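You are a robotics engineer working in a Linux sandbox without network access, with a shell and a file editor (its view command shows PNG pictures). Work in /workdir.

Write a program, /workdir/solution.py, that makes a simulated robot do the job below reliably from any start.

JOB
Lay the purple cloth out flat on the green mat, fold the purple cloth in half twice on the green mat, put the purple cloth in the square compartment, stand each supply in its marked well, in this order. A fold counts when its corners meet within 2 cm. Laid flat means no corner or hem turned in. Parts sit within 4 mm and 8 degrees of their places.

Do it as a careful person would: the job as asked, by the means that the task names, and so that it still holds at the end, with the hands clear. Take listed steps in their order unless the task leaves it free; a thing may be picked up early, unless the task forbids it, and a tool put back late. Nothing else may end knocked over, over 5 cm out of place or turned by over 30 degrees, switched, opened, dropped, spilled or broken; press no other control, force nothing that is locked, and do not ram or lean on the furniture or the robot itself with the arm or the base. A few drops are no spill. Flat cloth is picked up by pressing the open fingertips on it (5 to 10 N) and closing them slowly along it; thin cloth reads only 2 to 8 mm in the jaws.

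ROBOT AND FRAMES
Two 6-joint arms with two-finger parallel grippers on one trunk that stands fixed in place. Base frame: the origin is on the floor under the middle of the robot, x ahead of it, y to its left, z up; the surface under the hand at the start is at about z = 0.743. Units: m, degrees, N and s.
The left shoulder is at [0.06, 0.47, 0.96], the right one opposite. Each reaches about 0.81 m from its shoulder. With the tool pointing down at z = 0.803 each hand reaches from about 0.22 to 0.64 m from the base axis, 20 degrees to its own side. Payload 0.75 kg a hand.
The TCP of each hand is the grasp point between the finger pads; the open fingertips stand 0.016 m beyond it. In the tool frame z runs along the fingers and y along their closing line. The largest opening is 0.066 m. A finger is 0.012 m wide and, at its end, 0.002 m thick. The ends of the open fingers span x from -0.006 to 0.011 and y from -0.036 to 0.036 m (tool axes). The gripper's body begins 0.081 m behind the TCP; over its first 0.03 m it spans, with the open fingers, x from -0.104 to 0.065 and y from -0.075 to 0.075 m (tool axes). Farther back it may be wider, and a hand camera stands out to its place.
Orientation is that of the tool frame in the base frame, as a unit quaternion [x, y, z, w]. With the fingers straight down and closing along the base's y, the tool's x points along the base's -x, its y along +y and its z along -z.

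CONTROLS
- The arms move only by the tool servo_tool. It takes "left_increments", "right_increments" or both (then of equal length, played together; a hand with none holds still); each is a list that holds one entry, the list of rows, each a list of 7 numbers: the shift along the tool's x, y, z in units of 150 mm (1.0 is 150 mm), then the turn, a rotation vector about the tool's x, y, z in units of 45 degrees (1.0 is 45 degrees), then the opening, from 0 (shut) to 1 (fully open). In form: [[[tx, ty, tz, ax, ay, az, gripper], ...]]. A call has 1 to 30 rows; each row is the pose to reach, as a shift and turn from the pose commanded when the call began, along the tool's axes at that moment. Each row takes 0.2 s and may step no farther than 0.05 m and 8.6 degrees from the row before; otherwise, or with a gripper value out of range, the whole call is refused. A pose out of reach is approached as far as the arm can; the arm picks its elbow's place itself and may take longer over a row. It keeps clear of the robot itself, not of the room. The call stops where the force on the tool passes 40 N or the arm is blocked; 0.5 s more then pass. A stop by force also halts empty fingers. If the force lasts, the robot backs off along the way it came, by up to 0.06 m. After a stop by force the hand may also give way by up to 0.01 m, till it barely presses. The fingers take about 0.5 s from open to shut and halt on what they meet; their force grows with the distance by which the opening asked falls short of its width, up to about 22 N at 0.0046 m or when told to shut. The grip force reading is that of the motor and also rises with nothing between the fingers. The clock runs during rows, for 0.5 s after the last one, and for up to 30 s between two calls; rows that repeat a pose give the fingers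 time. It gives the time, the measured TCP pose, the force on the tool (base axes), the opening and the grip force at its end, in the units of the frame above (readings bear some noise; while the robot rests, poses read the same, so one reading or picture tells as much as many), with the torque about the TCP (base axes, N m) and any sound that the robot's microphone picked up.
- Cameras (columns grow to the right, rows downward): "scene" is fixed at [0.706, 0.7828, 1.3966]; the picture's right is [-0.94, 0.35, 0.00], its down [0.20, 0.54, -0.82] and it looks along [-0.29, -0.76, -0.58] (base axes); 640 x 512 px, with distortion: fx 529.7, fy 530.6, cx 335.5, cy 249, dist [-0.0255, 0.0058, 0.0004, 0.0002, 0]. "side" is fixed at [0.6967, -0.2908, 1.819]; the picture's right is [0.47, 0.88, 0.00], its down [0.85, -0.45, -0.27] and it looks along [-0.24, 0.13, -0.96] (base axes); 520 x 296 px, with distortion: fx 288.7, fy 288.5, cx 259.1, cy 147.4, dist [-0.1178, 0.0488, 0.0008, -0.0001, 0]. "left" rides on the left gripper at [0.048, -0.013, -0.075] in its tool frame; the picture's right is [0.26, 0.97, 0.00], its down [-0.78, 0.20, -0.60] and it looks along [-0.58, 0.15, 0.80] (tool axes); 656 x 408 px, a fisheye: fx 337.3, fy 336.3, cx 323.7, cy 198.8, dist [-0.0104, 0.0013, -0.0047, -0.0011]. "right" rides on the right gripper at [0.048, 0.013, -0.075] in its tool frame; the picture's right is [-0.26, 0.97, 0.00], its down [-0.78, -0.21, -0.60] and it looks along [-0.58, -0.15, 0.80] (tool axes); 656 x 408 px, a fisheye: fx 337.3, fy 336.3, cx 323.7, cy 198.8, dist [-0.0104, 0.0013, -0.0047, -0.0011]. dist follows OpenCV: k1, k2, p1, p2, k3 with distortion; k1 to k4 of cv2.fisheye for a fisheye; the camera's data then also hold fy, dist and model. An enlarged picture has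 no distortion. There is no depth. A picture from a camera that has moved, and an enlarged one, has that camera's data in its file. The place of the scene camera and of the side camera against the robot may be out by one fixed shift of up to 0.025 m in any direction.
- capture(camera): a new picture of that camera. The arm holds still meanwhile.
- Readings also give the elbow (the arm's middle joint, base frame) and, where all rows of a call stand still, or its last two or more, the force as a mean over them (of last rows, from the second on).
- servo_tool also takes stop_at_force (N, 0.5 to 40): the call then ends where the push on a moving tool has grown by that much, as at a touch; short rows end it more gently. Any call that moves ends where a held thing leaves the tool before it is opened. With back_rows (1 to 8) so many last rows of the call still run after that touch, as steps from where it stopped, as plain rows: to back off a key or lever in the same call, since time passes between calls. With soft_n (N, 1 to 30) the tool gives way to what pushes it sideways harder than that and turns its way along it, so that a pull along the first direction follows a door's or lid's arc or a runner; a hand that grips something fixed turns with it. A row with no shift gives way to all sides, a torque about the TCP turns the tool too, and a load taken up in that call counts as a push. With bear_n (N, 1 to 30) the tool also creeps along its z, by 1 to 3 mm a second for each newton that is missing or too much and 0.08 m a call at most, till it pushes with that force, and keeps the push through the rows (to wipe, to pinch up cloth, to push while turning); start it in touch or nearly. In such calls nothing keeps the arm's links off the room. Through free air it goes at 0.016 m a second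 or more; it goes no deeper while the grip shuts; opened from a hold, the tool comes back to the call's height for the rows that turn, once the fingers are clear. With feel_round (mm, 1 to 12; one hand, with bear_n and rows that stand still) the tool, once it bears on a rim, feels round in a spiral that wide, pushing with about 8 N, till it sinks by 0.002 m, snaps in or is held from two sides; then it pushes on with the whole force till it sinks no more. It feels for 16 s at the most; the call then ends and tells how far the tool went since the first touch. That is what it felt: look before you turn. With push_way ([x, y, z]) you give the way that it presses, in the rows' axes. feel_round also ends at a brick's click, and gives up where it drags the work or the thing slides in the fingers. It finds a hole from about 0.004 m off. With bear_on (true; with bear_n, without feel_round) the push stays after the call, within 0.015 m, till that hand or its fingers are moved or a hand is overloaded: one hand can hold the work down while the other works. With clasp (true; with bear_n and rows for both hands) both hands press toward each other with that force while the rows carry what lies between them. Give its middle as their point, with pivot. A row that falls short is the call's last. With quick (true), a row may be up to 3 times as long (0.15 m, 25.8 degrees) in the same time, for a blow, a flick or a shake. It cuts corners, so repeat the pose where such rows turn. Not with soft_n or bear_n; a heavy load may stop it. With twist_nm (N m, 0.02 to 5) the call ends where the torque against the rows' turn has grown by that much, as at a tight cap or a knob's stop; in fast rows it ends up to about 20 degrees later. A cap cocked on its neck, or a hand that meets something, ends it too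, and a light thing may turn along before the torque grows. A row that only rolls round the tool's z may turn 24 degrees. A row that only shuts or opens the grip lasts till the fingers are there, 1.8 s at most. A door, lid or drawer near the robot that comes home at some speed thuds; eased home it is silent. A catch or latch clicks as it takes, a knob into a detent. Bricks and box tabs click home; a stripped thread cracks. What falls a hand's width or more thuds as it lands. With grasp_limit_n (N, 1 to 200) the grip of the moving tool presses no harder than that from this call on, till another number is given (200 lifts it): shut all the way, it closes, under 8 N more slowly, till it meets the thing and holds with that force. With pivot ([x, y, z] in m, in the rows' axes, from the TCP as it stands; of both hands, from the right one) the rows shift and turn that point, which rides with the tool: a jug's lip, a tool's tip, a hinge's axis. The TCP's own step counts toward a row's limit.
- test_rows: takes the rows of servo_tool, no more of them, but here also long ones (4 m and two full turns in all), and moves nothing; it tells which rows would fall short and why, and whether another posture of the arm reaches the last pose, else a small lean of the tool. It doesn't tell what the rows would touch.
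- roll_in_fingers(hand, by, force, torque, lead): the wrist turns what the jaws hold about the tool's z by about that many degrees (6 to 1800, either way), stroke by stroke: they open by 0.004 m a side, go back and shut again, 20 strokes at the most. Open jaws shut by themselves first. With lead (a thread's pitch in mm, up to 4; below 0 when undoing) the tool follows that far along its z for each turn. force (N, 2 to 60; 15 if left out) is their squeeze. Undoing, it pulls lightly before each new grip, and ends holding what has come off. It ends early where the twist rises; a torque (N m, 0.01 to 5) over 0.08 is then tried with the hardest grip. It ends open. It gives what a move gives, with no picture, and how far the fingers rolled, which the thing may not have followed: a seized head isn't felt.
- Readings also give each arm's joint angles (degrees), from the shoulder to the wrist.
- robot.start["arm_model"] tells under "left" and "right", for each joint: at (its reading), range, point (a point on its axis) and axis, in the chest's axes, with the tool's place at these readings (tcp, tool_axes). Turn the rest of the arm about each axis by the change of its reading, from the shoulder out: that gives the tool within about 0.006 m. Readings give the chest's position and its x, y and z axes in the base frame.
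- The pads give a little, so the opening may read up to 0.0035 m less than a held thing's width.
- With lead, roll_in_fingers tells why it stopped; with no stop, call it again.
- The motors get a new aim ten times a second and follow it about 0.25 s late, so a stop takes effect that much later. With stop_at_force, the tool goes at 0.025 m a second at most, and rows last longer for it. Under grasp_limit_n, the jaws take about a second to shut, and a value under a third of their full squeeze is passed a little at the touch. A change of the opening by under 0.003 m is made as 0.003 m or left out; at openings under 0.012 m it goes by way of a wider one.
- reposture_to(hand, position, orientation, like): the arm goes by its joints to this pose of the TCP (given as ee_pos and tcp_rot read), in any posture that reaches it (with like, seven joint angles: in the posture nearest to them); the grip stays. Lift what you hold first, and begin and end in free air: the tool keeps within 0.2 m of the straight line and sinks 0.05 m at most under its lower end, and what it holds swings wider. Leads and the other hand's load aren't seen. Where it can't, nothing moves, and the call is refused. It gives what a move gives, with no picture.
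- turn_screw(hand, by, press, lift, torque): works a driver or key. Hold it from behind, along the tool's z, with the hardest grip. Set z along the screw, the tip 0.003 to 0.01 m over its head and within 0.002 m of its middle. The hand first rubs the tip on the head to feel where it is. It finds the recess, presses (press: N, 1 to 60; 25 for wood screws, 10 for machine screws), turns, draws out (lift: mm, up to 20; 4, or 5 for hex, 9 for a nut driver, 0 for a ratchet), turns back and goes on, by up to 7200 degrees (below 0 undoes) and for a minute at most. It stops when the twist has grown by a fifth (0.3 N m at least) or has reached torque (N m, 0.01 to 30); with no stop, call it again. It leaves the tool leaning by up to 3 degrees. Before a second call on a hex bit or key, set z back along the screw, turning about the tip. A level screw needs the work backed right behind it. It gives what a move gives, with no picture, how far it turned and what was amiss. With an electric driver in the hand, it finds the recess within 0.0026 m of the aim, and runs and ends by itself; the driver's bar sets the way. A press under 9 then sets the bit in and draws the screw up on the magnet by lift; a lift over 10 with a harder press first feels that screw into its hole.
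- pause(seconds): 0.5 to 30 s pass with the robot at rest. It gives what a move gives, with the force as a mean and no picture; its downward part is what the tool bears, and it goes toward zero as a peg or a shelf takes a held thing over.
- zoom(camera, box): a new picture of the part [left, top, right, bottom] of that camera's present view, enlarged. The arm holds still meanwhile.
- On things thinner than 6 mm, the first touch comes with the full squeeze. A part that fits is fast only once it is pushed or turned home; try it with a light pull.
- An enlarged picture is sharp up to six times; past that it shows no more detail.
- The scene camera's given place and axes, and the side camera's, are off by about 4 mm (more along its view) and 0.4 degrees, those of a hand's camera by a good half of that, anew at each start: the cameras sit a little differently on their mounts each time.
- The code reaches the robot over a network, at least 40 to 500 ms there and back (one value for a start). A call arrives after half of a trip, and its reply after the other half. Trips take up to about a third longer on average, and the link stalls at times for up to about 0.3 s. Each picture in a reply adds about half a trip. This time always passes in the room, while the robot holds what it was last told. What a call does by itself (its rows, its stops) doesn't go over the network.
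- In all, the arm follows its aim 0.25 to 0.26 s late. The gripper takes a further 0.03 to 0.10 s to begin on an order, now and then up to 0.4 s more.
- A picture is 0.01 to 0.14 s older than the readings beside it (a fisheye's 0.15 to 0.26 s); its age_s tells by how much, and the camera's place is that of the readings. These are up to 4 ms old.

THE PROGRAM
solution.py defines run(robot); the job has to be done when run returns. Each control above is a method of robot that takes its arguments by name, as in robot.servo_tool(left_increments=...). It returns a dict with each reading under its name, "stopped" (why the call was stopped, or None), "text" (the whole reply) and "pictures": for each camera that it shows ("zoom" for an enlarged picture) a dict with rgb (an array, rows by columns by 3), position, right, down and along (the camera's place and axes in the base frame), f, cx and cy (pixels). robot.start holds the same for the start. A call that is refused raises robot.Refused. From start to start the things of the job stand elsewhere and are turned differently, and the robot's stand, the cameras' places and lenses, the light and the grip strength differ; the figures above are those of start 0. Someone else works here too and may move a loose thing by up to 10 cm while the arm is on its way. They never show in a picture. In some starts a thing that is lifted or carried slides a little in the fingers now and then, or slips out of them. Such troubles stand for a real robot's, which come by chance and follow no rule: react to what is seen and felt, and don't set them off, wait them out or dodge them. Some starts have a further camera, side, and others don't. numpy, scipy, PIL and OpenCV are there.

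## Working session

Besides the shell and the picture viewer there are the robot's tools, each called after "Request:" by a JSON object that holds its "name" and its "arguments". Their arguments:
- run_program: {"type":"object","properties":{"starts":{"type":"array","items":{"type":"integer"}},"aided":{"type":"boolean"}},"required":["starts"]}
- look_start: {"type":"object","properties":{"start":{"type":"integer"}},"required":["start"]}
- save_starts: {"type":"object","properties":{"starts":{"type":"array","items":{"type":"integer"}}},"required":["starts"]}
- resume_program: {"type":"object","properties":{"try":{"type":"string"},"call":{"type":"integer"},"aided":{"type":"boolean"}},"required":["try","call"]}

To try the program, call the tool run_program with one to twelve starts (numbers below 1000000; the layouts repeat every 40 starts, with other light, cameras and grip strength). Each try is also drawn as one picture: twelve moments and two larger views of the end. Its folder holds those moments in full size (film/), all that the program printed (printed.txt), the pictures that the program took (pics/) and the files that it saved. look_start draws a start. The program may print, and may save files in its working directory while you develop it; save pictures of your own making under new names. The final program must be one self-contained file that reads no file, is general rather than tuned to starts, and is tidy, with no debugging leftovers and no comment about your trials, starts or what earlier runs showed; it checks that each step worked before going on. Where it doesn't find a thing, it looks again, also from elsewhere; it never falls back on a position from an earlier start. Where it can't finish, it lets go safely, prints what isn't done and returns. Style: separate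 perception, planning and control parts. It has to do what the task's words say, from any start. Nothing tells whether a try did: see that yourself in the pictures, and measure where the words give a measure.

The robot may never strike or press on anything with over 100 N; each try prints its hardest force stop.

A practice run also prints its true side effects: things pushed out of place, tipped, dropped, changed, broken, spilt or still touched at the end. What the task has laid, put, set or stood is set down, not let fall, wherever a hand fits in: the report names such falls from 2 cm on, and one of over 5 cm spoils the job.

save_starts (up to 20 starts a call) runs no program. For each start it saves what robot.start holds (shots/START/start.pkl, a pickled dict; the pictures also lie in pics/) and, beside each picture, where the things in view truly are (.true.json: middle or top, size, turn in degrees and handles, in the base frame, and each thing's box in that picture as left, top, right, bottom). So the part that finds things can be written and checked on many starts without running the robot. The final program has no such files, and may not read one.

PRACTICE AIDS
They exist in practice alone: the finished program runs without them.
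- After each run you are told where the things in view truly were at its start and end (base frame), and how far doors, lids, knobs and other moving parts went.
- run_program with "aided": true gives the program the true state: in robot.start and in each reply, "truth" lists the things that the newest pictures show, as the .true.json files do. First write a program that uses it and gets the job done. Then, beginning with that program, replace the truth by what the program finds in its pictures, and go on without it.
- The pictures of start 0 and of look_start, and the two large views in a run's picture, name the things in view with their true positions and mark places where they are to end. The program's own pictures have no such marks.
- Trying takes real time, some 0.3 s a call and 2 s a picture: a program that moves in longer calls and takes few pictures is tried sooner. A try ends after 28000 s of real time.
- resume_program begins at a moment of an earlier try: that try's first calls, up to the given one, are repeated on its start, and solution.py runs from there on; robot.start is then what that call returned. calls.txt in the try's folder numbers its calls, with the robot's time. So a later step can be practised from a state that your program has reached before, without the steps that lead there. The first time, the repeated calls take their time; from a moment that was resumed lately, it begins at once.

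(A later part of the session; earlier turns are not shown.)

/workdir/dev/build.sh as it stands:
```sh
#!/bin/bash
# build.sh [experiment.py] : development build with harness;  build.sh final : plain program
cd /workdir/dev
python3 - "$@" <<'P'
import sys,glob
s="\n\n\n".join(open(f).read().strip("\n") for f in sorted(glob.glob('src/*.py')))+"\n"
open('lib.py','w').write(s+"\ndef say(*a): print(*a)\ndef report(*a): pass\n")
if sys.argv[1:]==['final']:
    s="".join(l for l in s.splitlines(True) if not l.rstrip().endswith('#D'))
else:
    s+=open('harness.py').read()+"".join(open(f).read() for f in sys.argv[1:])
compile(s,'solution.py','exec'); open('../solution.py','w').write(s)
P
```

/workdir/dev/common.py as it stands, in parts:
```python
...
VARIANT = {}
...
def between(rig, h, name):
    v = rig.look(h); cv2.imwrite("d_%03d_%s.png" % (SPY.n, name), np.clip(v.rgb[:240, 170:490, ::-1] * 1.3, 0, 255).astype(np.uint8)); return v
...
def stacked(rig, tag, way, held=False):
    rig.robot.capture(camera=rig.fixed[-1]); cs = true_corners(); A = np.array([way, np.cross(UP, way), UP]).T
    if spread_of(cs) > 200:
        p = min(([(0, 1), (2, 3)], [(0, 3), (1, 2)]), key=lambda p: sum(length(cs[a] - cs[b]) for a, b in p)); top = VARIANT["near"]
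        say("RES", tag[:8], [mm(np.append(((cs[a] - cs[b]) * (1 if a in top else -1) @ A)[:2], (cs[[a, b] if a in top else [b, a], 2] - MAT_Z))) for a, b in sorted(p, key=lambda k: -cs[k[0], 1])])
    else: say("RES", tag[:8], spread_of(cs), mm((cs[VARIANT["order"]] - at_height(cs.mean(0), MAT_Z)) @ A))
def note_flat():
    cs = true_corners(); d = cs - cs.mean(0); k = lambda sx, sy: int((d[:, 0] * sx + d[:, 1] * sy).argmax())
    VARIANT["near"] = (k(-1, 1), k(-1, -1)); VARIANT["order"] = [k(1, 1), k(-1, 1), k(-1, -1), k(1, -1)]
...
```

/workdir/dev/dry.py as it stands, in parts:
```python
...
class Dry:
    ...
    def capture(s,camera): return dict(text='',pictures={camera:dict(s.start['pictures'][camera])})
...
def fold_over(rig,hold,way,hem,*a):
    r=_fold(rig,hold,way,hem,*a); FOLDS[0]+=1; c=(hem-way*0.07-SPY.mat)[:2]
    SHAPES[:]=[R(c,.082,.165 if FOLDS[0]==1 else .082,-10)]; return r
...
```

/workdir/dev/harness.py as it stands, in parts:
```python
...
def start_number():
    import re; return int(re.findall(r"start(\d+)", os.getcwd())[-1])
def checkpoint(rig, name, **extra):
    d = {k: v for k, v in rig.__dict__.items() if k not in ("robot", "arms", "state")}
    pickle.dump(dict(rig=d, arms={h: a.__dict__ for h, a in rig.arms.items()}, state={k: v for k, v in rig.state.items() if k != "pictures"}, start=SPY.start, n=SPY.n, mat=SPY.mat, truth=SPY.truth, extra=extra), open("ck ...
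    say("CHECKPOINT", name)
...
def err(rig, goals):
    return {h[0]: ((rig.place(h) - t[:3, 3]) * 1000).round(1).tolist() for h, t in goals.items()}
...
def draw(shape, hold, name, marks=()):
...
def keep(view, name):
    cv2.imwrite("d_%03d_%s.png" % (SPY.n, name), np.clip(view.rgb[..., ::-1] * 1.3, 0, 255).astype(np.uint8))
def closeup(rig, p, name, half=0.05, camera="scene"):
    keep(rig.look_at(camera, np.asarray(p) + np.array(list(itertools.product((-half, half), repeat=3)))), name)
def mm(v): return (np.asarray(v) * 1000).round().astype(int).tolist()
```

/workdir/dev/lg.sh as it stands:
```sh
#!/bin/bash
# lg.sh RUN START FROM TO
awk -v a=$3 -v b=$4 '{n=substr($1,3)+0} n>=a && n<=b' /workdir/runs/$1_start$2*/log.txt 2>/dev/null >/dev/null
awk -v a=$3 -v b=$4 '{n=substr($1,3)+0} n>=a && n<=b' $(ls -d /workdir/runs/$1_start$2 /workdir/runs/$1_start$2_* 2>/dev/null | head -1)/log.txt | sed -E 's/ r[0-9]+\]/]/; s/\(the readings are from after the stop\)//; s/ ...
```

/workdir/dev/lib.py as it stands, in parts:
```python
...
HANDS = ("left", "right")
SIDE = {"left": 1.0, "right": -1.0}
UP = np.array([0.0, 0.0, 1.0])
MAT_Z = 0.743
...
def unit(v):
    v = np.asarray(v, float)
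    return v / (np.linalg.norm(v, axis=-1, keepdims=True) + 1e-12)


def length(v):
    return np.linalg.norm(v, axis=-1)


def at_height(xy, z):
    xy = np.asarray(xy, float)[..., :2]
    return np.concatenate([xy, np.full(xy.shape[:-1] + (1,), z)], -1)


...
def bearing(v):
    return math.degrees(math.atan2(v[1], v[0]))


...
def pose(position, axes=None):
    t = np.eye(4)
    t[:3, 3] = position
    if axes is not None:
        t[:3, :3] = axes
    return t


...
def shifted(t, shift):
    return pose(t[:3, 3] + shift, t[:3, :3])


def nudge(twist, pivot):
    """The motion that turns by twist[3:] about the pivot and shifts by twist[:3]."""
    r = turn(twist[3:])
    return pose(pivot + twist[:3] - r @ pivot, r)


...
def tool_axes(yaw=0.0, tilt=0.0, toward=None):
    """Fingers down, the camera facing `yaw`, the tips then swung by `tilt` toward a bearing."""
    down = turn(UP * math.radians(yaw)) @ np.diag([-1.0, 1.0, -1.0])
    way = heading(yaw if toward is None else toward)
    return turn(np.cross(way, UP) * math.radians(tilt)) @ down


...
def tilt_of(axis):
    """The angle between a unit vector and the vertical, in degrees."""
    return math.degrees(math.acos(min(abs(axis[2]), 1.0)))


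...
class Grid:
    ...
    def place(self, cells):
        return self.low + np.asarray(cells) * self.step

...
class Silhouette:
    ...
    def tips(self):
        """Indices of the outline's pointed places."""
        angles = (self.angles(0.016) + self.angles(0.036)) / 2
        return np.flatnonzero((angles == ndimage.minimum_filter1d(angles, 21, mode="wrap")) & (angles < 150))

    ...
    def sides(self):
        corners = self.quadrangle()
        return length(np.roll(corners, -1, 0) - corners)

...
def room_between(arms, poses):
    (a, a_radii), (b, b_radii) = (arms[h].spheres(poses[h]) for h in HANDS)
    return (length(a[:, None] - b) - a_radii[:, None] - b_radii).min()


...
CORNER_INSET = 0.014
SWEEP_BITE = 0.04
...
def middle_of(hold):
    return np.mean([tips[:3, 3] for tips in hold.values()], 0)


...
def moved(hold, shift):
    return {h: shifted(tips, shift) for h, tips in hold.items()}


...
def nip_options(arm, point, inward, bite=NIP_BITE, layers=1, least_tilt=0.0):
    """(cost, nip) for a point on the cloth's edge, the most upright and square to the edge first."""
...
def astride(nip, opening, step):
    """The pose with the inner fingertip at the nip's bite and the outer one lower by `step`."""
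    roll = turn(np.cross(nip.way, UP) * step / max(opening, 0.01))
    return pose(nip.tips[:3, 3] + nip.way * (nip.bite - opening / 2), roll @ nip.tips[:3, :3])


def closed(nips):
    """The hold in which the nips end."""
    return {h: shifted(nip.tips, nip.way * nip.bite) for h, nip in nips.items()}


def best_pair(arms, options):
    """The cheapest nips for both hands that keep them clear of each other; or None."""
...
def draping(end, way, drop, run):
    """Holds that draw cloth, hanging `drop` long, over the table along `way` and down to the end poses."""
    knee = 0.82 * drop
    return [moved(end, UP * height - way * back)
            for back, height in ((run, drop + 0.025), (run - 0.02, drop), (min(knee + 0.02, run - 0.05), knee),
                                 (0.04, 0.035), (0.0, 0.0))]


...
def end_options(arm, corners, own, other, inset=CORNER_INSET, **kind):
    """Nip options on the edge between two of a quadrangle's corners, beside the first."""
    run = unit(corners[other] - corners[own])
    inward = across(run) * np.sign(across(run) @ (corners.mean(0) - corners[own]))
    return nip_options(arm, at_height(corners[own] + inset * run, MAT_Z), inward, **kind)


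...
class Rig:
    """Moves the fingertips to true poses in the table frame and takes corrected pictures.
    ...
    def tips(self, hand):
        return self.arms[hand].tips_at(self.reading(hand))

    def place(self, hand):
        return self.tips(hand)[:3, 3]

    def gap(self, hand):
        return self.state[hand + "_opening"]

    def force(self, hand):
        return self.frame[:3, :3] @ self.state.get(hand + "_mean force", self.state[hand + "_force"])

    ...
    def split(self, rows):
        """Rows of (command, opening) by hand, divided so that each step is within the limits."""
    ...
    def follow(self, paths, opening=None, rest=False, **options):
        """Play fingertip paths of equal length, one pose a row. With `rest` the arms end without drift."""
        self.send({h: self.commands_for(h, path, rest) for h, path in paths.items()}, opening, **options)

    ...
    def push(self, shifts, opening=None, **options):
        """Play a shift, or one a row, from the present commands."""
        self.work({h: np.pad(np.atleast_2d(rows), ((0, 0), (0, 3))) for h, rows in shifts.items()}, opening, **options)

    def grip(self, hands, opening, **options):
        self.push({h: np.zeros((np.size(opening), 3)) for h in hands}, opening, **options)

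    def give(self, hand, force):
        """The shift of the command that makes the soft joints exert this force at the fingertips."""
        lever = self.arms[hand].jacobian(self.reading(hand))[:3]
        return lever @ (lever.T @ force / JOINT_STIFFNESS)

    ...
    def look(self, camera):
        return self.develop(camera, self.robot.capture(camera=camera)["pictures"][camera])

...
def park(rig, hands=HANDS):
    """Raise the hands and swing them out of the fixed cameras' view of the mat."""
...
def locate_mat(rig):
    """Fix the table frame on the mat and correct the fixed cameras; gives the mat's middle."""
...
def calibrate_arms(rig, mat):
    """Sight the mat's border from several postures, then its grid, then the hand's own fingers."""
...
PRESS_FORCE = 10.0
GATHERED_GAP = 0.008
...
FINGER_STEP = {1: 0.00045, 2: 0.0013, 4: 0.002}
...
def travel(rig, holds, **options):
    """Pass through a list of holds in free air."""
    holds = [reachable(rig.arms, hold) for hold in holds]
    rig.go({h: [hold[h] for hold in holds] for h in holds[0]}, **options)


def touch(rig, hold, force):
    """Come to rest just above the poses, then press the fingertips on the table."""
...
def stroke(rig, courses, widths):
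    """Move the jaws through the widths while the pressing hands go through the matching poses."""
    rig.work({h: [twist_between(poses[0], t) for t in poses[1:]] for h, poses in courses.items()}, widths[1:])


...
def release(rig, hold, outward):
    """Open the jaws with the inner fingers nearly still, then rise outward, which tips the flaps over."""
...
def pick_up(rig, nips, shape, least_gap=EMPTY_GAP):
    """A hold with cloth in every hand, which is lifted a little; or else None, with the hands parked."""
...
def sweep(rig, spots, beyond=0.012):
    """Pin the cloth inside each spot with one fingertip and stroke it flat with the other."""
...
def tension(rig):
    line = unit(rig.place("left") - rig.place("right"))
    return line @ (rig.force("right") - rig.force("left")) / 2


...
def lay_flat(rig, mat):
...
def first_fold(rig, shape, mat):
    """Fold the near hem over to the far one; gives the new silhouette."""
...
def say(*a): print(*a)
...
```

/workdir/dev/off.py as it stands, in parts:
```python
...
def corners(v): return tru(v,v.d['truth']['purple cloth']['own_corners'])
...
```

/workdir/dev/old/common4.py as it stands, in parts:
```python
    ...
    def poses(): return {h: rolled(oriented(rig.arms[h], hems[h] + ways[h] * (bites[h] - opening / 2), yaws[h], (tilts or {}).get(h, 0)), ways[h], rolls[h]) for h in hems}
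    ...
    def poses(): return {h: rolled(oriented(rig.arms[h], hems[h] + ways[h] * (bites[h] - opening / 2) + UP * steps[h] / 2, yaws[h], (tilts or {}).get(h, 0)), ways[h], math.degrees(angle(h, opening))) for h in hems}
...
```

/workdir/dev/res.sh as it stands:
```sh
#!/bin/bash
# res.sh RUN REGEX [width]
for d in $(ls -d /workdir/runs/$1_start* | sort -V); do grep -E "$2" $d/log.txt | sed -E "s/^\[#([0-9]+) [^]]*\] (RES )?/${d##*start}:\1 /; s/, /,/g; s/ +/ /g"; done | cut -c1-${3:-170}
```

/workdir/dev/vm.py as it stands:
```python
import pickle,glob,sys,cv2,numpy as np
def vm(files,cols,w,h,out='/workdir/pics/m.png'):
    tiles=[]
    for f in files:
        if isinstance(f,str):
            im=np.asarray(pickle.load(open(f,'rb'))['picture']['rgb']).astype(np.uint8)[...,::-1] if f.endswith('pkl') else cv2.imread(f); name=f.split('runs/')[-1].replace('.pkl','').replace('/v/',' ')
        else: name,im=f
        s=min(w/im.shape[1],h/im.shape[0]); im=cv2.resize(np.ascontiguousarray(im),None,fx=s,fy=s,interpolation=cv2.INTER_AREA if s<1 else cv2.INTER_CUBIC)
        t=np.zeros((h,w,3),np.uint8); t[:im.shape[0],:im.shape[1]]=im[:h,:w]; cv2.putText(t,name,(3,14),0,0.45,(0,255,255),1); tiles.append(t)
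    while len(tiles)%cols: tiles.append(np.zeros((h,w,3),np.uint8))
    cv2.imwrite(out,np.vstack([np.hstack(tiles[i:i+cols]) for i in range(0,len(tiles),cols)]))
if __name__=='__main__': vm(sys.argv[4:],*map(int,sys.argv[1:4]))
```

```bash
cd /workdir/dev; ./res.sh 032 "TRIAL" 260 | sed -E "s/np.float64//g; s/'//g; s/TRIAL//; s/: /:/g"; ./res.sh 032 "RES (laid|released|swept)" 100
```

```text
45:437  {k:0,h:l,step:3.4,tilt:7,info:(10,(2.4),(3.4)),gap:1.5,before:[[-15,-20,7],[-14,-20,8]],after:[[-16,-10,2],[-12,0,15]]}
45:437  {k:0,h:r,step:3.4,tilt:0,info:(15,(2.1),(3.8)),gap:1.8,before:[[-23,-23,1],[-14,-22,5]],after:[[-24,-6,1],[-15,1,11]]}
45:462  {k:1,h:l,step:2.7,tilt:7,info:(9,(2.2),(2.7)),gap:1.5,before:[[-17,-18,6],[-14,-23,7]],after:[[-18,-18,11],[-20,3,41]]}
45:462  {k:1,h:r,step:2.7,tilt:0,info:(13,(1.4),(3.1)),gap:2.5,before:[[-21,-20,1],[-14,-19,5]],after:[[-17,4,16],[-15,6,28]]}
46:220  {k:0,h:l,step:4.2,tilt:8,info:(9,(3.1),(4.4)),gap:0.0,before:[[-17,-17,2],[-14,-20,10]],after:[[-19,-11,1],[-15,-15,9]]}
46:220  {k:0,h:r,step:1.3,tilt:0,info:(16,(1.0),(1.8)),gap:2.5,before:[[-18,-23,3],[-14,-23,4]],after:[[-21,0,7],[-3,1,24]]}
47:136  {k:0,h:l,step:2.7,tilt:3,info:(9,(2.0),(2.9)),gap:1.9,before:[[-17,-19,1],[-14,-20,14]],after:[[-17,-16,1],[-20,0,31]]}
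47:136  {k:0,h:r,step:1.3,tilt:0,info:(13,(1.1),(1.7)),gap:1.1,before:[[-25,-20,4],[-14,-12,4]],after:[[-27,-18,2],[-10,3,30]]}
47:161  {k:1,h:l,step:4.2,tilt:4,info:(12,(2.8),(4.5)),gap:1.6,before:[[-14,-20,1],[-20,-18,14]],after:[[-15,-17,1],[-24,3,29]]}
47:161  {k:1,h:r,step:2.0,tilt:0,info:(16,(1.3),(2.4)),gap:1.6,before:[[-21,-20,2],[-14,-20,10]],after:[[-23,-16,4],[-16,5,34]]}
47:184  {k:2,h:l,step:2.0,tilt:5,info:(11,(1.9),(2.1)),gap:2.4,before:[[-14,-23,1],[-24,-22,12]],after:[[-10,2,17],[-25,5,35]]}
47:184  {k:2,h:r,step:4.2,tilt:0,info:(10,(2.5),(4.6)),gap:1.6,before:[[-17,-17,3],[-14,-20,8]],after:[[-22,-10,3],[-15,6,27]]}
47:206  {k:3,h:l,step:2.7,tilt:6,info:(10,(2.3),(2.8)),gap:2.4,before:[[-14,-20,1],[-20,-20,16]],after:[[-16,1,18],[-26,3,37]]}
47:206  {k:3,h:r,step:1.3,tilt:0,info:(9,(1.4),(1.7)),gap:1.6,before:[[-16,-20,3],[-14,-18,12]],after:[[-17,-21,2],[-17,4,35]]}
47:228  {k:4,h:l,step:3.4,tilt:10,info:(12,(3.0),(3.5)),gap:2.4,before:[[-14,-20,1],[-18,-16,18]],after:[[-16,0,25],[-25,4,27]]}
47:228  {k:4,h:r,step:3.4,tilt:0,info:(11,(1.9),(3.8)),gap:1.9,before:[[-15,-23,2],[-14,-21,12]],after:[[-20,-15,4],[-18,5,35]]}
47:252  {k:5,h:l,step:2.7,tilt:13,info:(9,(2.8),(2.7)),gap:2.4,before:[[-14,-23,2],[-16,-21,15]],after:[[-8,-1,20],[-14,3,29]]}
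47:252  {k:5,h:r,step:4.2,tilt:0,info:(16,(2.3),(4.6)),gap:1.6,before:[[-14,-20,3],[-15,-23,11]],after:[[-17,-8,6],[-15,-1,22]]}
47:273  {k:6,h:l,step:3.4,tilt:14,info:(9,(3.5),(3.5)),gap:1.6,before:[[-15,-19,1],[-14,-20,13]],after:[[-14,-15,1],[-19,6,16]]}
47:273  {k:6,h:r,step:2.7,tilt:0,info:(11,(1.8),(3.2)),gap:1.6,before:[[-14,-20,4],[-14,-18,11]],after:[[-17,-14,4],[-18,3,33]]}
47:298  {k:7,h:l,step:2.0,tilt:14,info:(9,(2.9),(2.2)),gap:1.9,before:[[-14,-20,1],[-16,-19,12]],after:[[-16,-24,1],[-22,1,37]]}
47:298  {k:7,h:r,step:3.4,tilt:0,info:(14,(2.0),(3.7)),gap:1.6,before:[[-14,-20,2],[-16,-20,11]],after:[[-19,-16,4],[-20,2,33]]}
50:151  {k:0,h:l,step:2.0,tilt:5,info:(12,(1.7),(2.1)),gap:2.7,before:[[-17,-23,3],[-14,-23,5]],after:[[-12,-1,13],[-3,-1,8]]}
50:151  {k:0,h:r,step:4.2,tilt:0,info:(17,(2.4),(4.5)),gap:1.4,before:[[-14,-23,1],[-22,-13,6]],after:[[-15,-4,1],[-22,3,1]]}
50:173  {k:1,h:l,step:2.0,tilt:4,info:(10,(1.7),(2.2)),gap:2.7,before:[[-27,-20,9],[-14,-15,3]],after:[[-25,1,35],[-8,0,29]]}
50:173  {k:1,h:r,step:3.4,tilt:0,info:(11,(1.9),(3.8)),gap:1.7,before:[[-14,-23,1],[-22,-17,2]],after:[[-18,-6,1],[-23,9,14]]}
50:197  {k:2,h:l,step:4.2,tilt:6,info:(10,(3.2),(4.3)),gap:1.7,before:[[-26,-20,9],[-14,-16,5]],after:[[-33,-15,11],[-18,-6,23]]}
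50:197  {k:2,h:r,step:1.3,tilt:0,info:(12,(0.9),(1.7)),gap:1.7,before:[[-14,-19,1],[-23,-23,3]],after:[[-18,-18,1],[-31,4,26]]}
51:146  {k:0,h:l,step:2.0,tilt:6,info:(10,(1.7),(2.1)),gap:2.3,before:[[-18,-20,1],[-14,-17,3]],after:[[-14,-10,10],[-17,-1,22]]}
51:146  {k:0,h:r,step:2.0,tilt:0,info:(13,(1.0),(2.5)),gap:1.8,before:[[-14,-20,1],[-15,-17,4]],after:[[-13,-16,1],[-15,0,20]]}
51:170  {k:1,h:l,step:3.4,tilt:8,info:(11,(2.7),(3.4)),gap:0.0,before:[[-18,-22,1],[-14,-23,3]],after:[[-19,-20,1],[-16,-19,3]]}
51:170  {k:1,h:r,step:2.0,tilt:0,info:(16,(1.1),(2.4)),gap:2.3,before:[[-14,-23,1],[-15,-23,4]],after:[[-15,2,26],[-20,4,32]]}
52:145  {k:0,h:l,step:2.7,tilt:5,info:(14,(2.0),(2.9)),gap:1.7,before:[[-14,-20,2],[-24,-18,1]],after:[[-15,-17,1],[-32,-3,30]]}
52:145  {k:0,h:r,step:1.3,tilt:0,info:(13,(1.0),(1.7)),gap:2.2,before:[[-14,-23,1],[-17,-13,6]],after:[[-13,2,6],[-10,0,6]]}
53:187  {k:0,h:l,step:4.2,tilt:16,info:(13,(4.0),(4.2)),gap:0.0,before:[[-20,-17,1],[-14,-23,9]],after:[[-19,-11,1],[-16,-16,8]]}
53:187  {k:0,h:r,step:1.3,tilt:0,info:(11,(0.2),(1.8)),gap:1.8,before:[[-14,-20,1],[-16,-15,8]],after:[[-16,-1,18],[-21,3,34]]}
53:213  {k:1,h:l,step:3.4,tilt:17,info:(11,(3.7),(3.5)),gap:1.8,before:[[-16,-14,1],[-14,-20,9]],after:[[-20,-17,1],[-24,5,31]]}
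53:213  {k:1,h:r,step:4.2,tilt:0,info:(14,(1.4),(4.3)),gap:0.0,before:[[-14,-22,1],[-17,-23,2]],after:[[-17,-14,1],[-16,-16,11]]}
53:235  {k:2,h:l,step:3.4,tilt:18,info:(13,(3.6),(3.4)),gap:1.8,before:[[-14,-18,1],[-21,-20,11]],after:[[-17,-19,1],[-19,1,30]]}
53:235  {k:2,h:r,step:4.2,tilt:0,info:(16,(1.5),(4.3)),gap:1.8,before:[[-14,-23,1],[-17,-23,9]],after:[[-19,-11,1],[-17,1,24]]}
53:258  {k:3,h:l,step:3.4,tilt:19,info:(10,(4.0),(3.6)),gap:1.5,before:[[-14,-22,1],[-21,-23,10]],after:[[-13,-20,1],[-24,3,14]]}
53:258  {k:3,h:r,step:2.0,tilt:0,info:(12,(0.2),(2.3)),gap:1.5,before:[[-14,-23,1],[-17,-22,10]],after:[[-24,-19,1],[-19,4,36]]}
53:282  {k:4,h:l,step:2.0,tilt:20,info:(9,(3.5),(2.2)),gap:2.0,before:[[-14,-23,1],[-25,-21,6]],after:[[-15,-17,2],[-14,0,25]]}
53:282  {k:4,h:r,step:2.7,tilt:0,info:(13,(1.1),(3.1)),gap:2.0,before:[[-14,-17,1],[-16,-20,10]],after:[[-10,-4,10],[-15,-1,26]]}
53:304  {k:5,h:l,step:3.4,tilt:21,info:(10,(4.4),(3.7)),gap:1.8,before:[[-14,-20,1],[-21,-16,10]],after:[[-12,-19,1],[-23,9,10]]}
53:304  {k:5,h:r,step:1.3,tilt:0,info:(12,(0.2),(1.7)),gap:1.8,before:[[-14,-16,2],[-19,-20,9]],after:[[-15,5,16],[-21,5,34]]}
53:326  {k:6,h:l,step:3.4,tilt:22,info:(12,(4.2),(3.4)),gap:1.8,before:[[-14,-20,1],[-20,-17,12]],after:[[-14,-21,1],[-25,7,27]]}
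53:326  {k:6,h:r,step:4.2,tilt:0,info:(15,(1.6),(4.5)),gap:1.8,before:[[-14,-18,2],[-15,-23,9]],after:[[-17,2,12],[-17,4,32]]}
53:347  {k:7,h:l,step:3.4,tilt:23,info:(10,(4.4),(3.5)),gap:1.8,before:[[-14,-20,1],[-25,-19,10]],after:[[-9,-3,1],[-23,9,16]]}
53:347  {k:7,h:r,step:1.3,tilt:0,info:(13,(0.5),(1.7)),gap:2.2,before:[[-14,-15,1],[-16,-20,7]],after:[[-11,-3,1],[-18,-2,21]]}
45:410 laid {'l [[-24,-11,30,10],[-19,3,20,1]]
45:413 released [[-3,-1,11,10],[-11,0,6,1]]
45:422 swept [[-1,0,8,7],[-9,1,5,1]]
46:195 laid {'l [[-29,3,31,2],[-27,4,29,5]]
46:198 released [[-3,2,15,2],[-7,2,4,3]]
46:205 swept [[-3,3,10,2],[-4,0,4,3]]
47:106 laid {'l [[-20,-2,22,1],[-24,11,14,3]]
47:109 released [[-15,0,24,1],[-11,10,7,3]]
47:120 swept [[-2,1,14,1],[-11,8,4,4]]
50:126 laid {'l [[-25,-13,29,4],[-18,7,11,1]]
50:129 released [[-5,-2,5,3],[-2,7,17,1]]
50:137 swept [[-3,0,5,3],[8,10,6,1]]
51:118 laid {'l [[-24,-14,29,4],[-18,2,26,1]]
51:121 released [[-3,-3,4,3],[0,3,13,1]]
51:130 swept [[-4,-3,3,1],[1,3,4,1]]
52:118 laid {'l [[-23,3,18,3],[-16,15,19,2]]
52:121 released [[-2,3,2,1],[3,12,10,1]]
52:129 swept [[10,-2,1,2],[3,9,6,1]]
53:161 laid {'l [[-27,4,20,2],[-23,10,23,1]]
53:164 released [[-15,6,14,1],[0,5,11,1]]
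53:171 swept [[-6,6,9,1],[2,5,8,1]]
```

```bash
cd /workdir/dev; ls old; grep -l -i "pinch" old/*.py; ./res.sh 032 "RES nipped" 100 | python3 -c "
import sys,re,collections
d=collections.defaultdict(list)
for l in sys.stdin:
    s=l.split()[2]
    for h,g,b,t in eval(l[l.index('['):]): d[s].append((g,b,t))
for s in sorted(d): print(s,len(d[s]),'miss',sum(g<0.7 for g,b,t in d[s]),[x for x in d[s] if x[0]<0.7])
"; ./lg.sh 032 50 197 210 200; ./lg.sh 032 44 146 152 200;  ./lg.sh 032 56 143 150 200
```

```text
a1.py
a10.py
a11.py
a12.py
a2.py
a3.py
a4.py
a5.py
a6.py
a7.py
a8.py
a9.py
base.py
cal.pkl
common.py
common2.py
common3.py
common4.py
e1.py
e10.py
e11.py
e12.py
e13.py
e14.py
e15.py
e16.py
e17.py
e18.py
e19.py
e2.py
e20.py
e3.py
e4.py
e5.py
e6.py
e7.py
e8.py
e9.py
e_cal.py
seq.py
src_0730
src_ctx3
src_run029
t1.py
t2.py
t3.py
t4.py
t5.py
old/a12.py
old/common.py
old/common2.py
old/common3.py
old/e1.py
old/e10.py
old/e11.py
old/e4.py
old/e5.py
old/e7.py
old/e8.py
old/e9.py
0.5 20 miss 3 [(0.0, 22, 0), (0.0, 35, 10), (0.0, 22, 0)]
1.0 17 miss 1 [(0.0, 22, 0)]
1.5 45 miss 4 [(0.0, 22, 7), (0.0, 22, 0), (0.0, 26, 26), (0.0, 22, 16)]
2.0 35 miss 5 [(0.0, 22, 0), (0.0, 22, 0), (0.0, 22, 0), (0.0, 22, 0), (0.0, 22, 26)]
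[#197 276s] RES TRIAL {'k': 2, 'h': 'l', 'step': 4.2, 'tilt': 6, 'info': (10, np.float64(3.2), np.float64(4.3)), 'gap': 1.7, 'before': [[-26, -20, 9], [-14, -16, 5]], 'after': [[-33, -15, 11], [-18, -
[#197 276s] RES TRIAL {'k': 2, 'h': 'r', 'step': 1.3, 'tilt': 0, 'info': (12, np.float64(0.9), np.float64(1.7)), 'gap': 1.7, 'before': [[-14, -19, 1], [-23, -23, 3]], 'after': [[-18, -18, 1], [-31, 4,
[#203 284s]   first force [array([ 6.9, -6. ,  7.6]), array([ 3.2,  2.8, 12.5])]
[#203 284s]   force {'l': [0.3, -0.2, 1.8], 'r': [1.0, 0.4, 0.7]} [array([ 6.9, -6. ,  7.6]), array([ 3.2,  2.8, 12.5])] level [0.6, -0.3]
[#209 296s]  ['stopped in row 16 (left hand): F 40 N ']
[#209 296s] Traceback (most recent call last):
[#209 296s] END
[#148 284s]   first force [array([-0.2,  0.3, 16.9]), array([ 1.6, -0.7, 18.9])]
[#150 287s]   force {'l': [-0.5, 0.1, -0.0], 'r': [0.1, -0.9, 0.7]} [array([-3. ,  3.3, 11.4]), array([-1.5, -2.4, 13.4])] level [3.3, -3.3]
[#151 289s]  ['stopped in row 6 (left hand): F 40 N ']
[#151 289s] Traceback (most recent call last):
[#151 289s] END
[#143 236s]   edge right 2
[#146 241s]   first force [array([ 0.5, -1.4, 16.8]), array([ 0.9,  0.7, 19.2])]
[#148 243s]   force {'l': [1.5, -0.5, 1.1], 'r': [0.4, -0.1, 0.9]} [array([-1.6,  0.8, 10.6]), array([-3.9, -2.4, 14. ])] level [4.3, -4.1]
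[#149 244s]  ['stopped in row 5 (right hand): F 42 N ']
[#149 244s] Traceback (most recent call last):
[#149 244s] END
```

```bash
cd /workdir/dev; python3 vm.py 5 320 240 $(ls /workdir/runs/032_start47/d_*nipright.png | head -5) $(ls /workdir/runs/032_start53/d_*nipright.png | head -5)  $(ls /workdir/runs/032_start5[012]/d_*nipright.png | head -5)
```

```text
(no output)
```

View /workdir/pics/m.png

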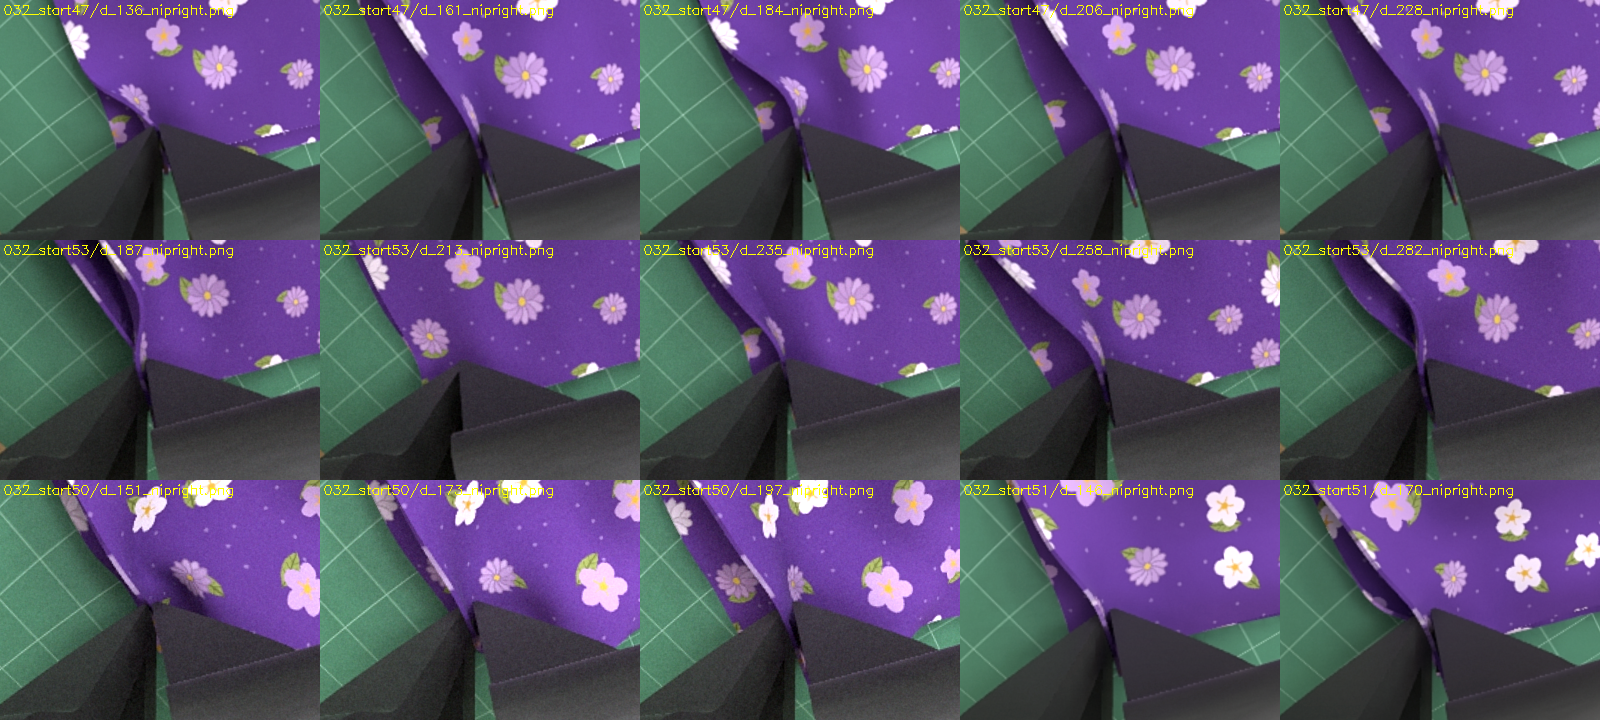

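```bash
cd /workdir/dev; grep -n -i -E "pinch" old/e7.py old/e8.py old/e9.py old/e10.py old/e11.py | cut -c1-220 | head -30; for r in 007 008 009 010 011 012 013 014; do ls -d /workdir/runs/${r}_* | head -3 | tr '\n' ' '; echo; done; sed -n 1,60p old/e20.py | cut -c1-200
```

```text
old/e7.py:51:        if not pinch(rig, hold):
old/e7.py:62:    if pinch(rig, hold):
old/e7.py:80:        if not pinch(rig, hold, 0.04): say("RES pinchfail spread"); put_back(rig, hold); shape = picture(rig, mat, "miss"); continue
old/e7.py:94:    if not pinch(rig, hold, opening): say("RES pinchfail F1"); put_back(rig, hold); return None
old/e7.py:116:    if not pinch(rig, hold, opening): say("RES pinchfail F2", [rig.gap(h) for h in HANDS]); put_back(rig, hold); return None
old/e7.py:117:    chew(rig, hold); say("RES    pinched", [rig.gap(h) for h in HANDS], mm((true_corners()[held] - rig.place("left")) @ B.T))
old/e7.py:143:    if not pinch(rig, hold, opening): say("RES pinchfail F2", [rig.gap(h) for h in HANDS]); put_back(rig, hold); return None
old/e7.py:144:    chew(rig, hold); say("RES    pinched", [rig.gap(h) for h in HANDS]); drop = CLOTH_SIDE / 2 - opening / 2
old/e7.py:168:        if holding(rig, hold) or pinch(rig, hold): trail(rig, "left", mat)
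old/e8.py:4:        k = int(length(shape.outline - spot).argmin()); options.append(pinch_options(arms[h], shape, spot, bearing(shape.along(k, 0.016) - shape.along(k, -0.016)), bite + 0.002))
old/e8.py:52:            if pinch(rig, hold, 0.036 if kind == "Y" else PINCH_OPENING): spread(rig, hold, shape.centre, mat)
old/e8.py:56:        if not pinch(rig, hold, 0.034): say("RES pinchfail flap"); put_back(rig, hold); shape = judge(rig, mat, "miss"); continue
old/e8.py:75:    ok = pinch(rig, hold, opening, d); say("RES    pinched", [rig.gap(h) for h in HANDS], mm((true_corners()[held] - rig.place("left")) @ B.T), "tip", mm(B @ (rig.place("left") - hold["left"][:3, 3] - d * op
old/e8.py:76:    if not ok: say("RES pinchfail F2"); put_back(rig, hold); return None
old/e8.py:107:        if pinch(rig, hold): trail(rig, "left", mat)
old/e9.py:26:        if not pinch(rig, hold):
old/e9.py:27:            say("RES pinchfail", move); put_back(rig, hold); misses += 1; last_move = "miss"; continue
old/e9.py:80:    if not pinch(rig, hold, opening): say("RES pinchfail F1"); put_back(rig, hold); return None
old/e9.py:113:    press(rig, hold, opening); keep(rig.look("left"), "press_" + name); shut_on_cloth(rig, hold, inward); say("RES    pinched", [rig.gap(h) for h in HANDS])
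old/e9.py:114:    if not holding(rig, hold): say("RES pinchfail F2"); put_back(rig, after); return None
old/e9.py:132:    ok = pinch(rig, hold, opening, {h: d for h in HANDS}); say("RES    pinched", [rig.gap(h) for h in HANDS], mm((true_corners()[held] - rig.place("left")) @ B.T))
old/e9.py:133:    if not ok: say("RES pinchfail F2"); put_back(rig, hold); return None
old/e9.py:158:        if pinch(rig, hold): trail(rig, "left", mat)
old/e10.py:4:def film_pinch(rig, mat, h, point, way, opening, roll, name, sweep=True, yaw=None, tilt=0, force=9.0):
old/e10.py:17:    film_pinch(rig, mat, "left", P(q[3]) + 0.018 * e - d * 0.011, -d, 0.038, 4, "A", yaw=bearing(e)); park(rig)
old/e10.py:18:    film_pinch(rig, mat, "right", P(q[0]) + 0.018 * e + d * 0.02, d, 0.056, 3, "B", yaw=bearing(e)); park(rig)
old/e10.py:19:    film_pinch(rig, mat, "left", P(q[0] + q[3]) * [0.5, 0.5, 1] + 0.018 * e, d, 0.05, 0, "C", False, yaw=bearing(e)); park(rig); picture(rig, mat, "end")
old/e11.py:10:    pinch(rig, hold, opening, {h: d for h in HANDS}); hold = moved(hold, d * opening / 2); state("pinched", True)
/workdir/runs/007_start1 
/workdir/runs/008_start10 /workdir/runs/008_start11 /workdir/runs/008_start12 

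/workdir/runs/010_start0 /workdir/runs/010_start1 /workdir/runs/010_start11 
/workdir/runs/011_start5 
/workdir/runs/012_start2 
/workdir/runs/013_start0 /workdir/runs/013_start1 /workdir/runs/013_start10 
/workdir/runs/014_start0 /workdir/runs/014_start1 /workdir/runs/014_start10 
DEADLINE = 900
def experiment(robot):
    n = start_number(); rng = np.random.default_rng(n); rig = Rig(robot); park(rig)
    base = {"left": pose([0.48, 0.2, 0.87], tool_axes(-30)), "right": pose([{0: 0.40, 4: 0.35, 9: 0.30, 5: 0.25}[n], -0.40, 0.79], tool_axes(90))}
    for _ in range(3): rig.go({h: [t] for h, t in base.items()}, opening=0.03, rest=True)
    out = []
    for amp in (0, 1.0, 1.5, 2.0, 2.7, -1):
        for k in range(10):
            goal = {h: shifted(t, rng.uniform(-0.002, 0.002, 3)) for h, t in base.items()}; cmds = {}
            for h, t in goal.items():
                arm = rig.arms[h]; aim = arm.reading_for(t); J = arm.jacobian(aim); F = JOINT_FRICTION * [1, length((aim[:3, 3] - arm.shoulder)[:2]) / 0.36, 1, 1, 1, 1]
                if amp == 0: cmds[h] = rig.commands_for(h, [t], True); continue
                wave = np.array([1, -1, 1, -1, 1, -1, 0]) * (amp if amp > 0 else np.linspace(2.4, 0.8, 7)) * (-1) ** k
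                cmds[h] = [nudge(J @ (w * F * [1, 1, -1, 1, 1, 1] + rig.droop[h]), aim[:3, 3]) @ aim for w in wave]
            rig.send(cmds, {h: [0.03] for h in HANDS})
            out.append((amp, k, {h: (np.degrees(rig.joint_error(h, t)), (rig.place(h) - t[:3, 3]) * 1000) for h, t in goal.items()}))
    pickle.dump(out, open("out.pkl", "wb"))ls: cannot access '/workdir/runs/009_*': No such file or directory
```

```bash
cd /workdir/dev; cat > e24.py <<'P'
DEADLINE = 1750
RNG = None
FINGER_STEP[1] = 0.0007
def layout(rig):
    rig.robot.capture(camera=rig.fixed[-1]); cs = true_corners(); order = cs[:, 1].argsort()
    pairs = {h: sorted(p, key=lambda k: k in VARIANT["near"]) for h, p in (("right", order[:2]), ("left", order[2:]))}
    run = unit(at_height(cs[order[2:]].mean(0) - cs[order[:2]].mean(0), 0.0))
    return cs, pairs, run, np.cross(UP, run)
def trial(rig, mat):
    cs, pairs, run, crease = layout(rig); nips, kind = {}, {}
    for h in HANDS:
        c, inward = cs[pairs[h]], -SIDE[h] * run
        kind[h] = (float(RNG.choice([0.001, 0.002])), int(RNG.choice([0, 16])), float(RNG.choice([0.018, 0.021, 0.024])))
        point = at_height(inward * (c[0] @ inward) + crease * ((c @ crease).max() + CORNER_INSET), MAT_Z)
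        options = nip_options(rig.arms[h], point, inward, kind[h][2], 2)
        if options and length(c[0] - c[1]) < 0.045: nips[h] = options[0][1]
    if not nips: return
    local = lambda h: mm((true_corners()[pairs[h]] - closed(nips)[h][:3, 3]) @ np.array([crease, nips[h].way, UP]).T)
    before = {h: local(h) for h in nips}
    widths = np.concatenate([[0.033, 0.029], np.repeat(0.0255 - 0.0032 * np.arange(4), 6), [0.012, 0.008, 0.008]])
    wave = np.zeros(len(widths)); wave[2:26] = np.tile([0.5, 1, 0.5, 0, -0.5, -1, -0.5, 0], 3)
    courses = {h: [nudge(np.append(np.zeros(3), UP * math.radians(kind[h][1] * a)), closed(nips)[h][:3, 3]) @ astride(nip, w, kind[h][0] * max(w, 0.01) / 0.021) for w, a in zip(widths, wave)] for h, nip in nips.items()}
    hover = {h: poses[0] for h, poses in courses.items()}
    travel(rig, [moved(hover, UP * 0.09), moved(hover, UP * 0.02)], opening=widths[0], rest=True)
    touch(rig, hover, PRESS_FORCE - 2)
    say("kind", kind)
    stroke(rig, courses, widths)
    rig.push({h: [nip.way * 0.003 + rig.give(h, UP * PRESS_FORCE * ease) for ease in (0.3, 0.5, 0.7, 1.0)] for h, nip in nips.items()}, [GATHERED_GAP, 0.0])
    hold = closed(nips); back = {h: shifted(t, UP * 0.007) for h, t in hold.items()}
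    for h in nips: between(rig, h, "nip" + h)
    for h in nips: say("RES TRIAL", VARIANT["count"], h[0], kind[h], round(rig.gap(h) * 1000, 1), before[h], local(h))
    release(rig, back, {h: -nips[h].way for h in hold})
    sweep(rig, [(at_height(n.tips[:3, 3], MAT_Z + 0.001), n.way, SWEEP_BITE) for n in nips.values()])
def spatula(rig, mat):
    cs, pairs, run, crease = layout(rig); FINGER_STEP[2] = 0.0013
    for _ in range(3):
        shape = survey(rig, mat); corners = shape.quadrangle()
        nips = {"left": end_options(rig.arms["left"], corners, 1, 2, layers=2, least_tilt=20)[0][1]}
        hold = pick_up(rig, nips, shape)
        if hold: break
    for up in (0.07, 0.10, 0.125):
        travel(rig, [moved(hold, UP * up)], pace=0.02); closeup(rig, (cs[pairs["right"][0]] + rig.place("left")) / 2, "lift", 0.11)
        say("RES lift", up, mm((true_corners()[pairs["right"] + pairs["left"]] - cs[pairs["right"] + pairs["left"]]) @ np.array([crease, run, UP]).T))
        if true_corners()[pairs["right"][0], 2] > MAT_Z + 0.005: break
    q = true_corners()[pairs["right"]].mean(0); edge = unit(at_height(rig.place("left") - q, 0.0)); inward = np.cross(edge, UP)
    point = at_height(q + edge * 0.018, MAT_Z + 0.002); axes = tool_axes(bearing(-edge), 35, bearing(inward))
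    jaw = axes[:, 1] * np.sign(axes[2, 1])
    at = lambda depth, w: {"right": pose(point + inward * depth + jaw * w / 2, axes)}
    say("RES room", mm(room_between(rig.arms, {"left": rig.tips("left"), **at(0, 0.05)})), round(bearing(edge)))
    travel(rig, [moved(at(-0.03, 0.05), UP * 0.09), moved(at(-0.02, 0.05), UP * 0.03)], opening=0.05, rest=True); keep(rig.look("right"), "hover")
    travel(rig, [moved(at(-0.014, 0.05), UP * 0.006)], rest=True)
    travel(rig, [at(-0.012, 0.05)], rest=True); keep(rig.look("right"), "low"); say("RES low", err(rig, at(-0.012, 0.05)), rig.force("right"))
    travel(rig, [at(0.015, 0.05)], pace=0.008); keep(rig.look("right"), "in")
    ws = [0.04, 0.03, 0.02, 0.01, 0.0, 0.0]; rig.follow({"right": [at(0.015, w)["right"] for w in ws]}, ws); keep(rig.look("right"), "shut")
    hold["right"] = pose(point + inward * 0.018, tool_axes(bearing(-edge)))
    say("RES spatula", round(rig.gap("right") * 1000, 1), mm((true_corners()[pairs["right"]] - rig.place("right")) @ np.array([edge, inward, UP]).T))
    hold["right"] = pose(hold["left"][:3, 3] - crease * (0.165 - 2 * CORNER_INSET - 0.004), tool_axes(bearing(-crease)))
    travel(rig, [moved(hold, UP * 0.07)], pace=0.02); keep(rig.look("right"), "level")
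    say("RES level", round(rig.gap("right") * 1000, 1), mm((true_corners()[pairs["right"]] - rig.place("right")) @ np.array([crease, run, UP]).T), round(tension(rig), 1))
    fold_over(rig, hold, run, at_height((corners[0] + corners[3]) / 2, MAT_Z) - run * 0.13, ["right"], 2)
def hang(rig, mat):
    cs, pairs, run, crease = layout(rig); shape = survey(rig, mat); corners = shape.quadrangle()
    spots = {"left": at_height((corners[0] + corners[1]) / 2, MAT_Z) - crease * 0.014, "right": at_height((corners[2] + corners[3]) / 2, MAT_Z) + crease * 0.018}
    right = nip_options(rig.arms["right"], spots["right"], run, 0.0)[:2]
    nips = next(filter(None, (best_pair(rig.arms, [nip_options(rig.arms["left"], spots["left"], run, 0.0, least_tilt=t)[:2], right]) for t in (0, 20, 26, 32, 38, 42))))
    hold = closed(nips); say("RES hang", [round(tilt_of(t[:3, 2])) for t in hold.values()])
    def pinch(hands):
        part = {h: hold[h] for h in hands}
        travel(rig, [moved(part, UP * 0.09), moved(part, UP * 0.02)], opening=0.064, rest=True)
        touch(rig, part, 8.0); rig.grip(part, np.linspace(0.06, 0.01, 14))
        rig.push({h: [rig.give(h, UP * 8 * ease) for ease in (0.3, 0.6, 1.0)] for h in part}, 0.0)
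        for h in hands: keep(rig.look(h), "pinch" + h)
        say("RES pinch", [round(rig.gap(h) * 1000, 1) for h in hands], mm((true_corners()[pairs["right"] + pairs["left"]] - cs[pairs["right"] + pairs["left"]]) @ np.array([crease, run, UP]).T))
    if VARIANT["mode"] == 1: pinch(HANDS)
    else:
        pinch(["left"]); travel(rig, [{"left": shifted(hold["left"], UP * 0.035)}], pace=0.015); closeup(rig, middle_of(hold), "ridge", 0.1); pinch(["right"])
    travel(rig, [moved(hold, UP * 0.07)], pace=0.02); closeup(rig, middle_of(hold), "h70", 0.12)
    travel(rig, [moved(hold, UP * 0.2 + run * 0.1)], pace=0.025); closeup(rig, middle_of(hold) + UP * 0.1 + run * 0.1, "h200", 0.12)
    say("RES hanging", mm((true_corners()[pairs["right"] + pairs["left"]] - rig.place("right")) @ np.array([crease, run, UP]).T))
    end = moved(hold, -run * 0.12 + UP * 0.012)
    travel(rig, draping(end, -run, 0.145, 0.22), pace=0.03); stacked(rig, "draped", run)
    release(rig, end, dict.fromkeys(HANDS, -run)); stacked(rig, "released", run); park(rig)
def nipped(rig, nips):
    say("RES nipped", [(h[0], round(rig.gap(h) * 1000, 1), mm(n.bite), round(tilt_of(n.tips[:3, 2]))) for h, n in nips.items()])
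def guarded(rig, mat, step, *a):
    try: return step(*a)
    except Setback as why:
        say("RES SETBACK", why, [l.split(" in ")[-1] for l in traceback.format_exc().split("\n") if l.startswith("  File")][1:]); rig.grip(HANDS, 0.02); park(rig)
def experiment(robot):
    global RNG, FLAP
    n = start_number(); RNG = np.random.default_rng(n); VARIANT["mode"] = (0, 1, 0, 2)[n % 4]
    rig = Rig(robot); park(rig); SPY.mat = mat = locate_mat(rig); calibrate_arms(rig, mat); park(rig); checkpoint(rig, "cal"); say("RES cams", rig.fixed)
    for bite in (0.022, 0.03, 0.038, 0.03):
        if guarded(rig, mat, fetch_heap, rig, mat, bite): break
    shape = guarded(rig, mat, lay_flat, rig, mat) or lay_flat(rig, mat); note_flat(); checkpoint(rig, "flat")
    FLAP = 0.019
    shape = first_fold(rig, shape, mat); draw(shape, {}, "F1"); checkpoint(rig, "F1"); say("RES fold1", mm(shape.sides()))
    for VARIANT["count"] in range(5):
        if time.time() - _T0 < DEADLINE - 550: guarded(rig, mat, trial, rig, mat)
    guarded(rig, mat, hang if VARIANT["mode"] else spatula, rig, mat); draw(survey(rig, mat), {}, "F2"); checkpoint(rig, "F2")
P
cat > /tmp/t.py <<'P'
def experiment(robot):
    global RNG, true_corners, survey
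    RNG = np.random.default_rng(0)
    rig = Rig(robot); park(rig); SPY.mat = mat = locate_mat(rig); calibrate_arms(rig, mat); park(rig)
    true_corners = lambda: np.array([[0.445, -0.185, 0.744], [0.448, -0.182, 0.744], [0.573, 0.119, 0.75], [0.57, 0.117, 0.744]]); VARIANT["near"] = (1, 2); VARIANT["order"]=[0,1,2,3]
    class S:
        def quadrangle(s): return np.array([[422,191],[287,-122],[443,-183],[572,130]])/1000
        def agrees_with(s,*a): return True
    survey = lambda *a: S()
    for VARIANT["count"] in range(2): trial(rig, mat)
    spatula(rig, mat)
    for VARIANT["mode"] in (1,2): hang(rig, mat)
P
./build.sh common.py e24.py /tmp/t.py && python3 dry.py 1 200 | grep -v force | cut -c1-200; ./build.sh common.py e24.py
```

```text
[#14 14s r0] kind {'left': (0.002, 16, 0.021), 'right': (0.001, 0, 0.018)}
[#18 22s r1] RES TRIAL 0 l (0.002, 16, 0.021) 2.0 [[-14, -21, 1], [-16, -24, 7]] [[-14, -21, 1], [-16, -24, 7]]
[#18 22s r1] RES TRIAL 0 r (0.001, 0, 0.018) 2.0 [[-14, -18, 1], [-16, -14, 1]] [[-14, -18, 1], [-16, -14, 1]]
[#36 45s r1] kind {'left': (0.001, 0, 0.018), 'right': (0.002, 16, 0.024)}
[#40 53s r1] RES TRIAL 1 l (0.001, 0, 0.018) 2.0 [[-14, -18, 1], [-16, -21, 7]] [[-14, -18, 1], [-16, -21, 7]]
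[#40 53s r1] RES TRIAL 1 r (0.002, 16, 0.024) 2.0 [[-14, -24, 1], [-16, -20, 1]] [[-14, -24, 1], [-16, -20, 1]]
[#53 72s r1]   edge left None
[#62 82s r1] RES nipped [('l', 2.0, 22, 22)]
[#64 83s r1] RES lift 0.07 [[0, 0, 0], [0, 0, 0], [0, 0, 0], [0, 0, 0]]
[#66 84s r1] RES lift 0.1 [[0, 0, 0], [0, 0, 0], [0, 0, 0], [0, 0, 0]]
[#68 84s r2] RES lift 0.125 [[0, 0, 0], [0, 0, 0], [0, 0, 0], [0, 0, 0]]
[#68 84s r2] RES room 74 152
[#73 90s r2] RES low {'r': [0.0, 0.0, 0.0]} [-0.6 -0.5  0.4]
[#77 93s r2] RES spatula 2.0 [[-17, -17, -1], [-19, -13, -1]]
[#79 95s r2] RES level 2.0 [[-24, -19, -61], [-26, -15, -61]] 0.2
[#82 98s r2] RES look {'l': None, 'r': None} [] corner err [False]
[#85 100s r2] RES look {'l': None, 'r': None} [] corner err [False]
[#88 101s r2] RES look {'l': None, 'r': None} [] corner err [False]
[#90 103s r2] RES laid {'l [[3, -2, 7, 1], [4, -2, 1, 1]]
[#93 106s r2] RES released [[3, -2, 7, 1], [4, -2, 1, 1]]
[#104 124s r2] RES swept [[3, -2, 7, 1], [4, -2, 1, 1]]
[#105 124s r3] RES hang [42, 22]
[#116 138s r3] RES pinch [2.0, 2.0] [[0, 0, 0], [0, 0, 0], [0, 0, 0], [0, 0, 0]]
[#120 142s r3] RES hanging [[-22, -273, -194], [-24, -269, -194], [-22, 54, -194], [-24, 57, -188]]
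[#122 145s r3] RES draped [[3, -2, 7, 1], [4, -2, 1, 1]]
[#125 148s r3] RES released [[3, -2, 7, 1], [4, -2, 1, 1]]
[#127 152s r3] RES hang [42, 22]
[#137 166s r3] RES pinch [2.0] [[0, 0, 0], [0, 0, 0], [0, 0, 0], [0, 0, 0]]
[#149 181s r3] RES pinch [2.0] [[0, 0, 0], [0, 0, 0], [0, 0, 0], [0, 0, 0]]
[#153 185s r4] RES hanging [[-22, -273, -194], [-24, -269, -194], [-22, 54, -194], [-24, 57, -188]]
[#155 188s r4] RES draped [[3, -2, 7, 1], [4, -2, 1, 1]]
[#158 191s r4] RES released [[3, -2, 7, 1], [4, -2, 1, 1]]
[#159 195s r4] END
```

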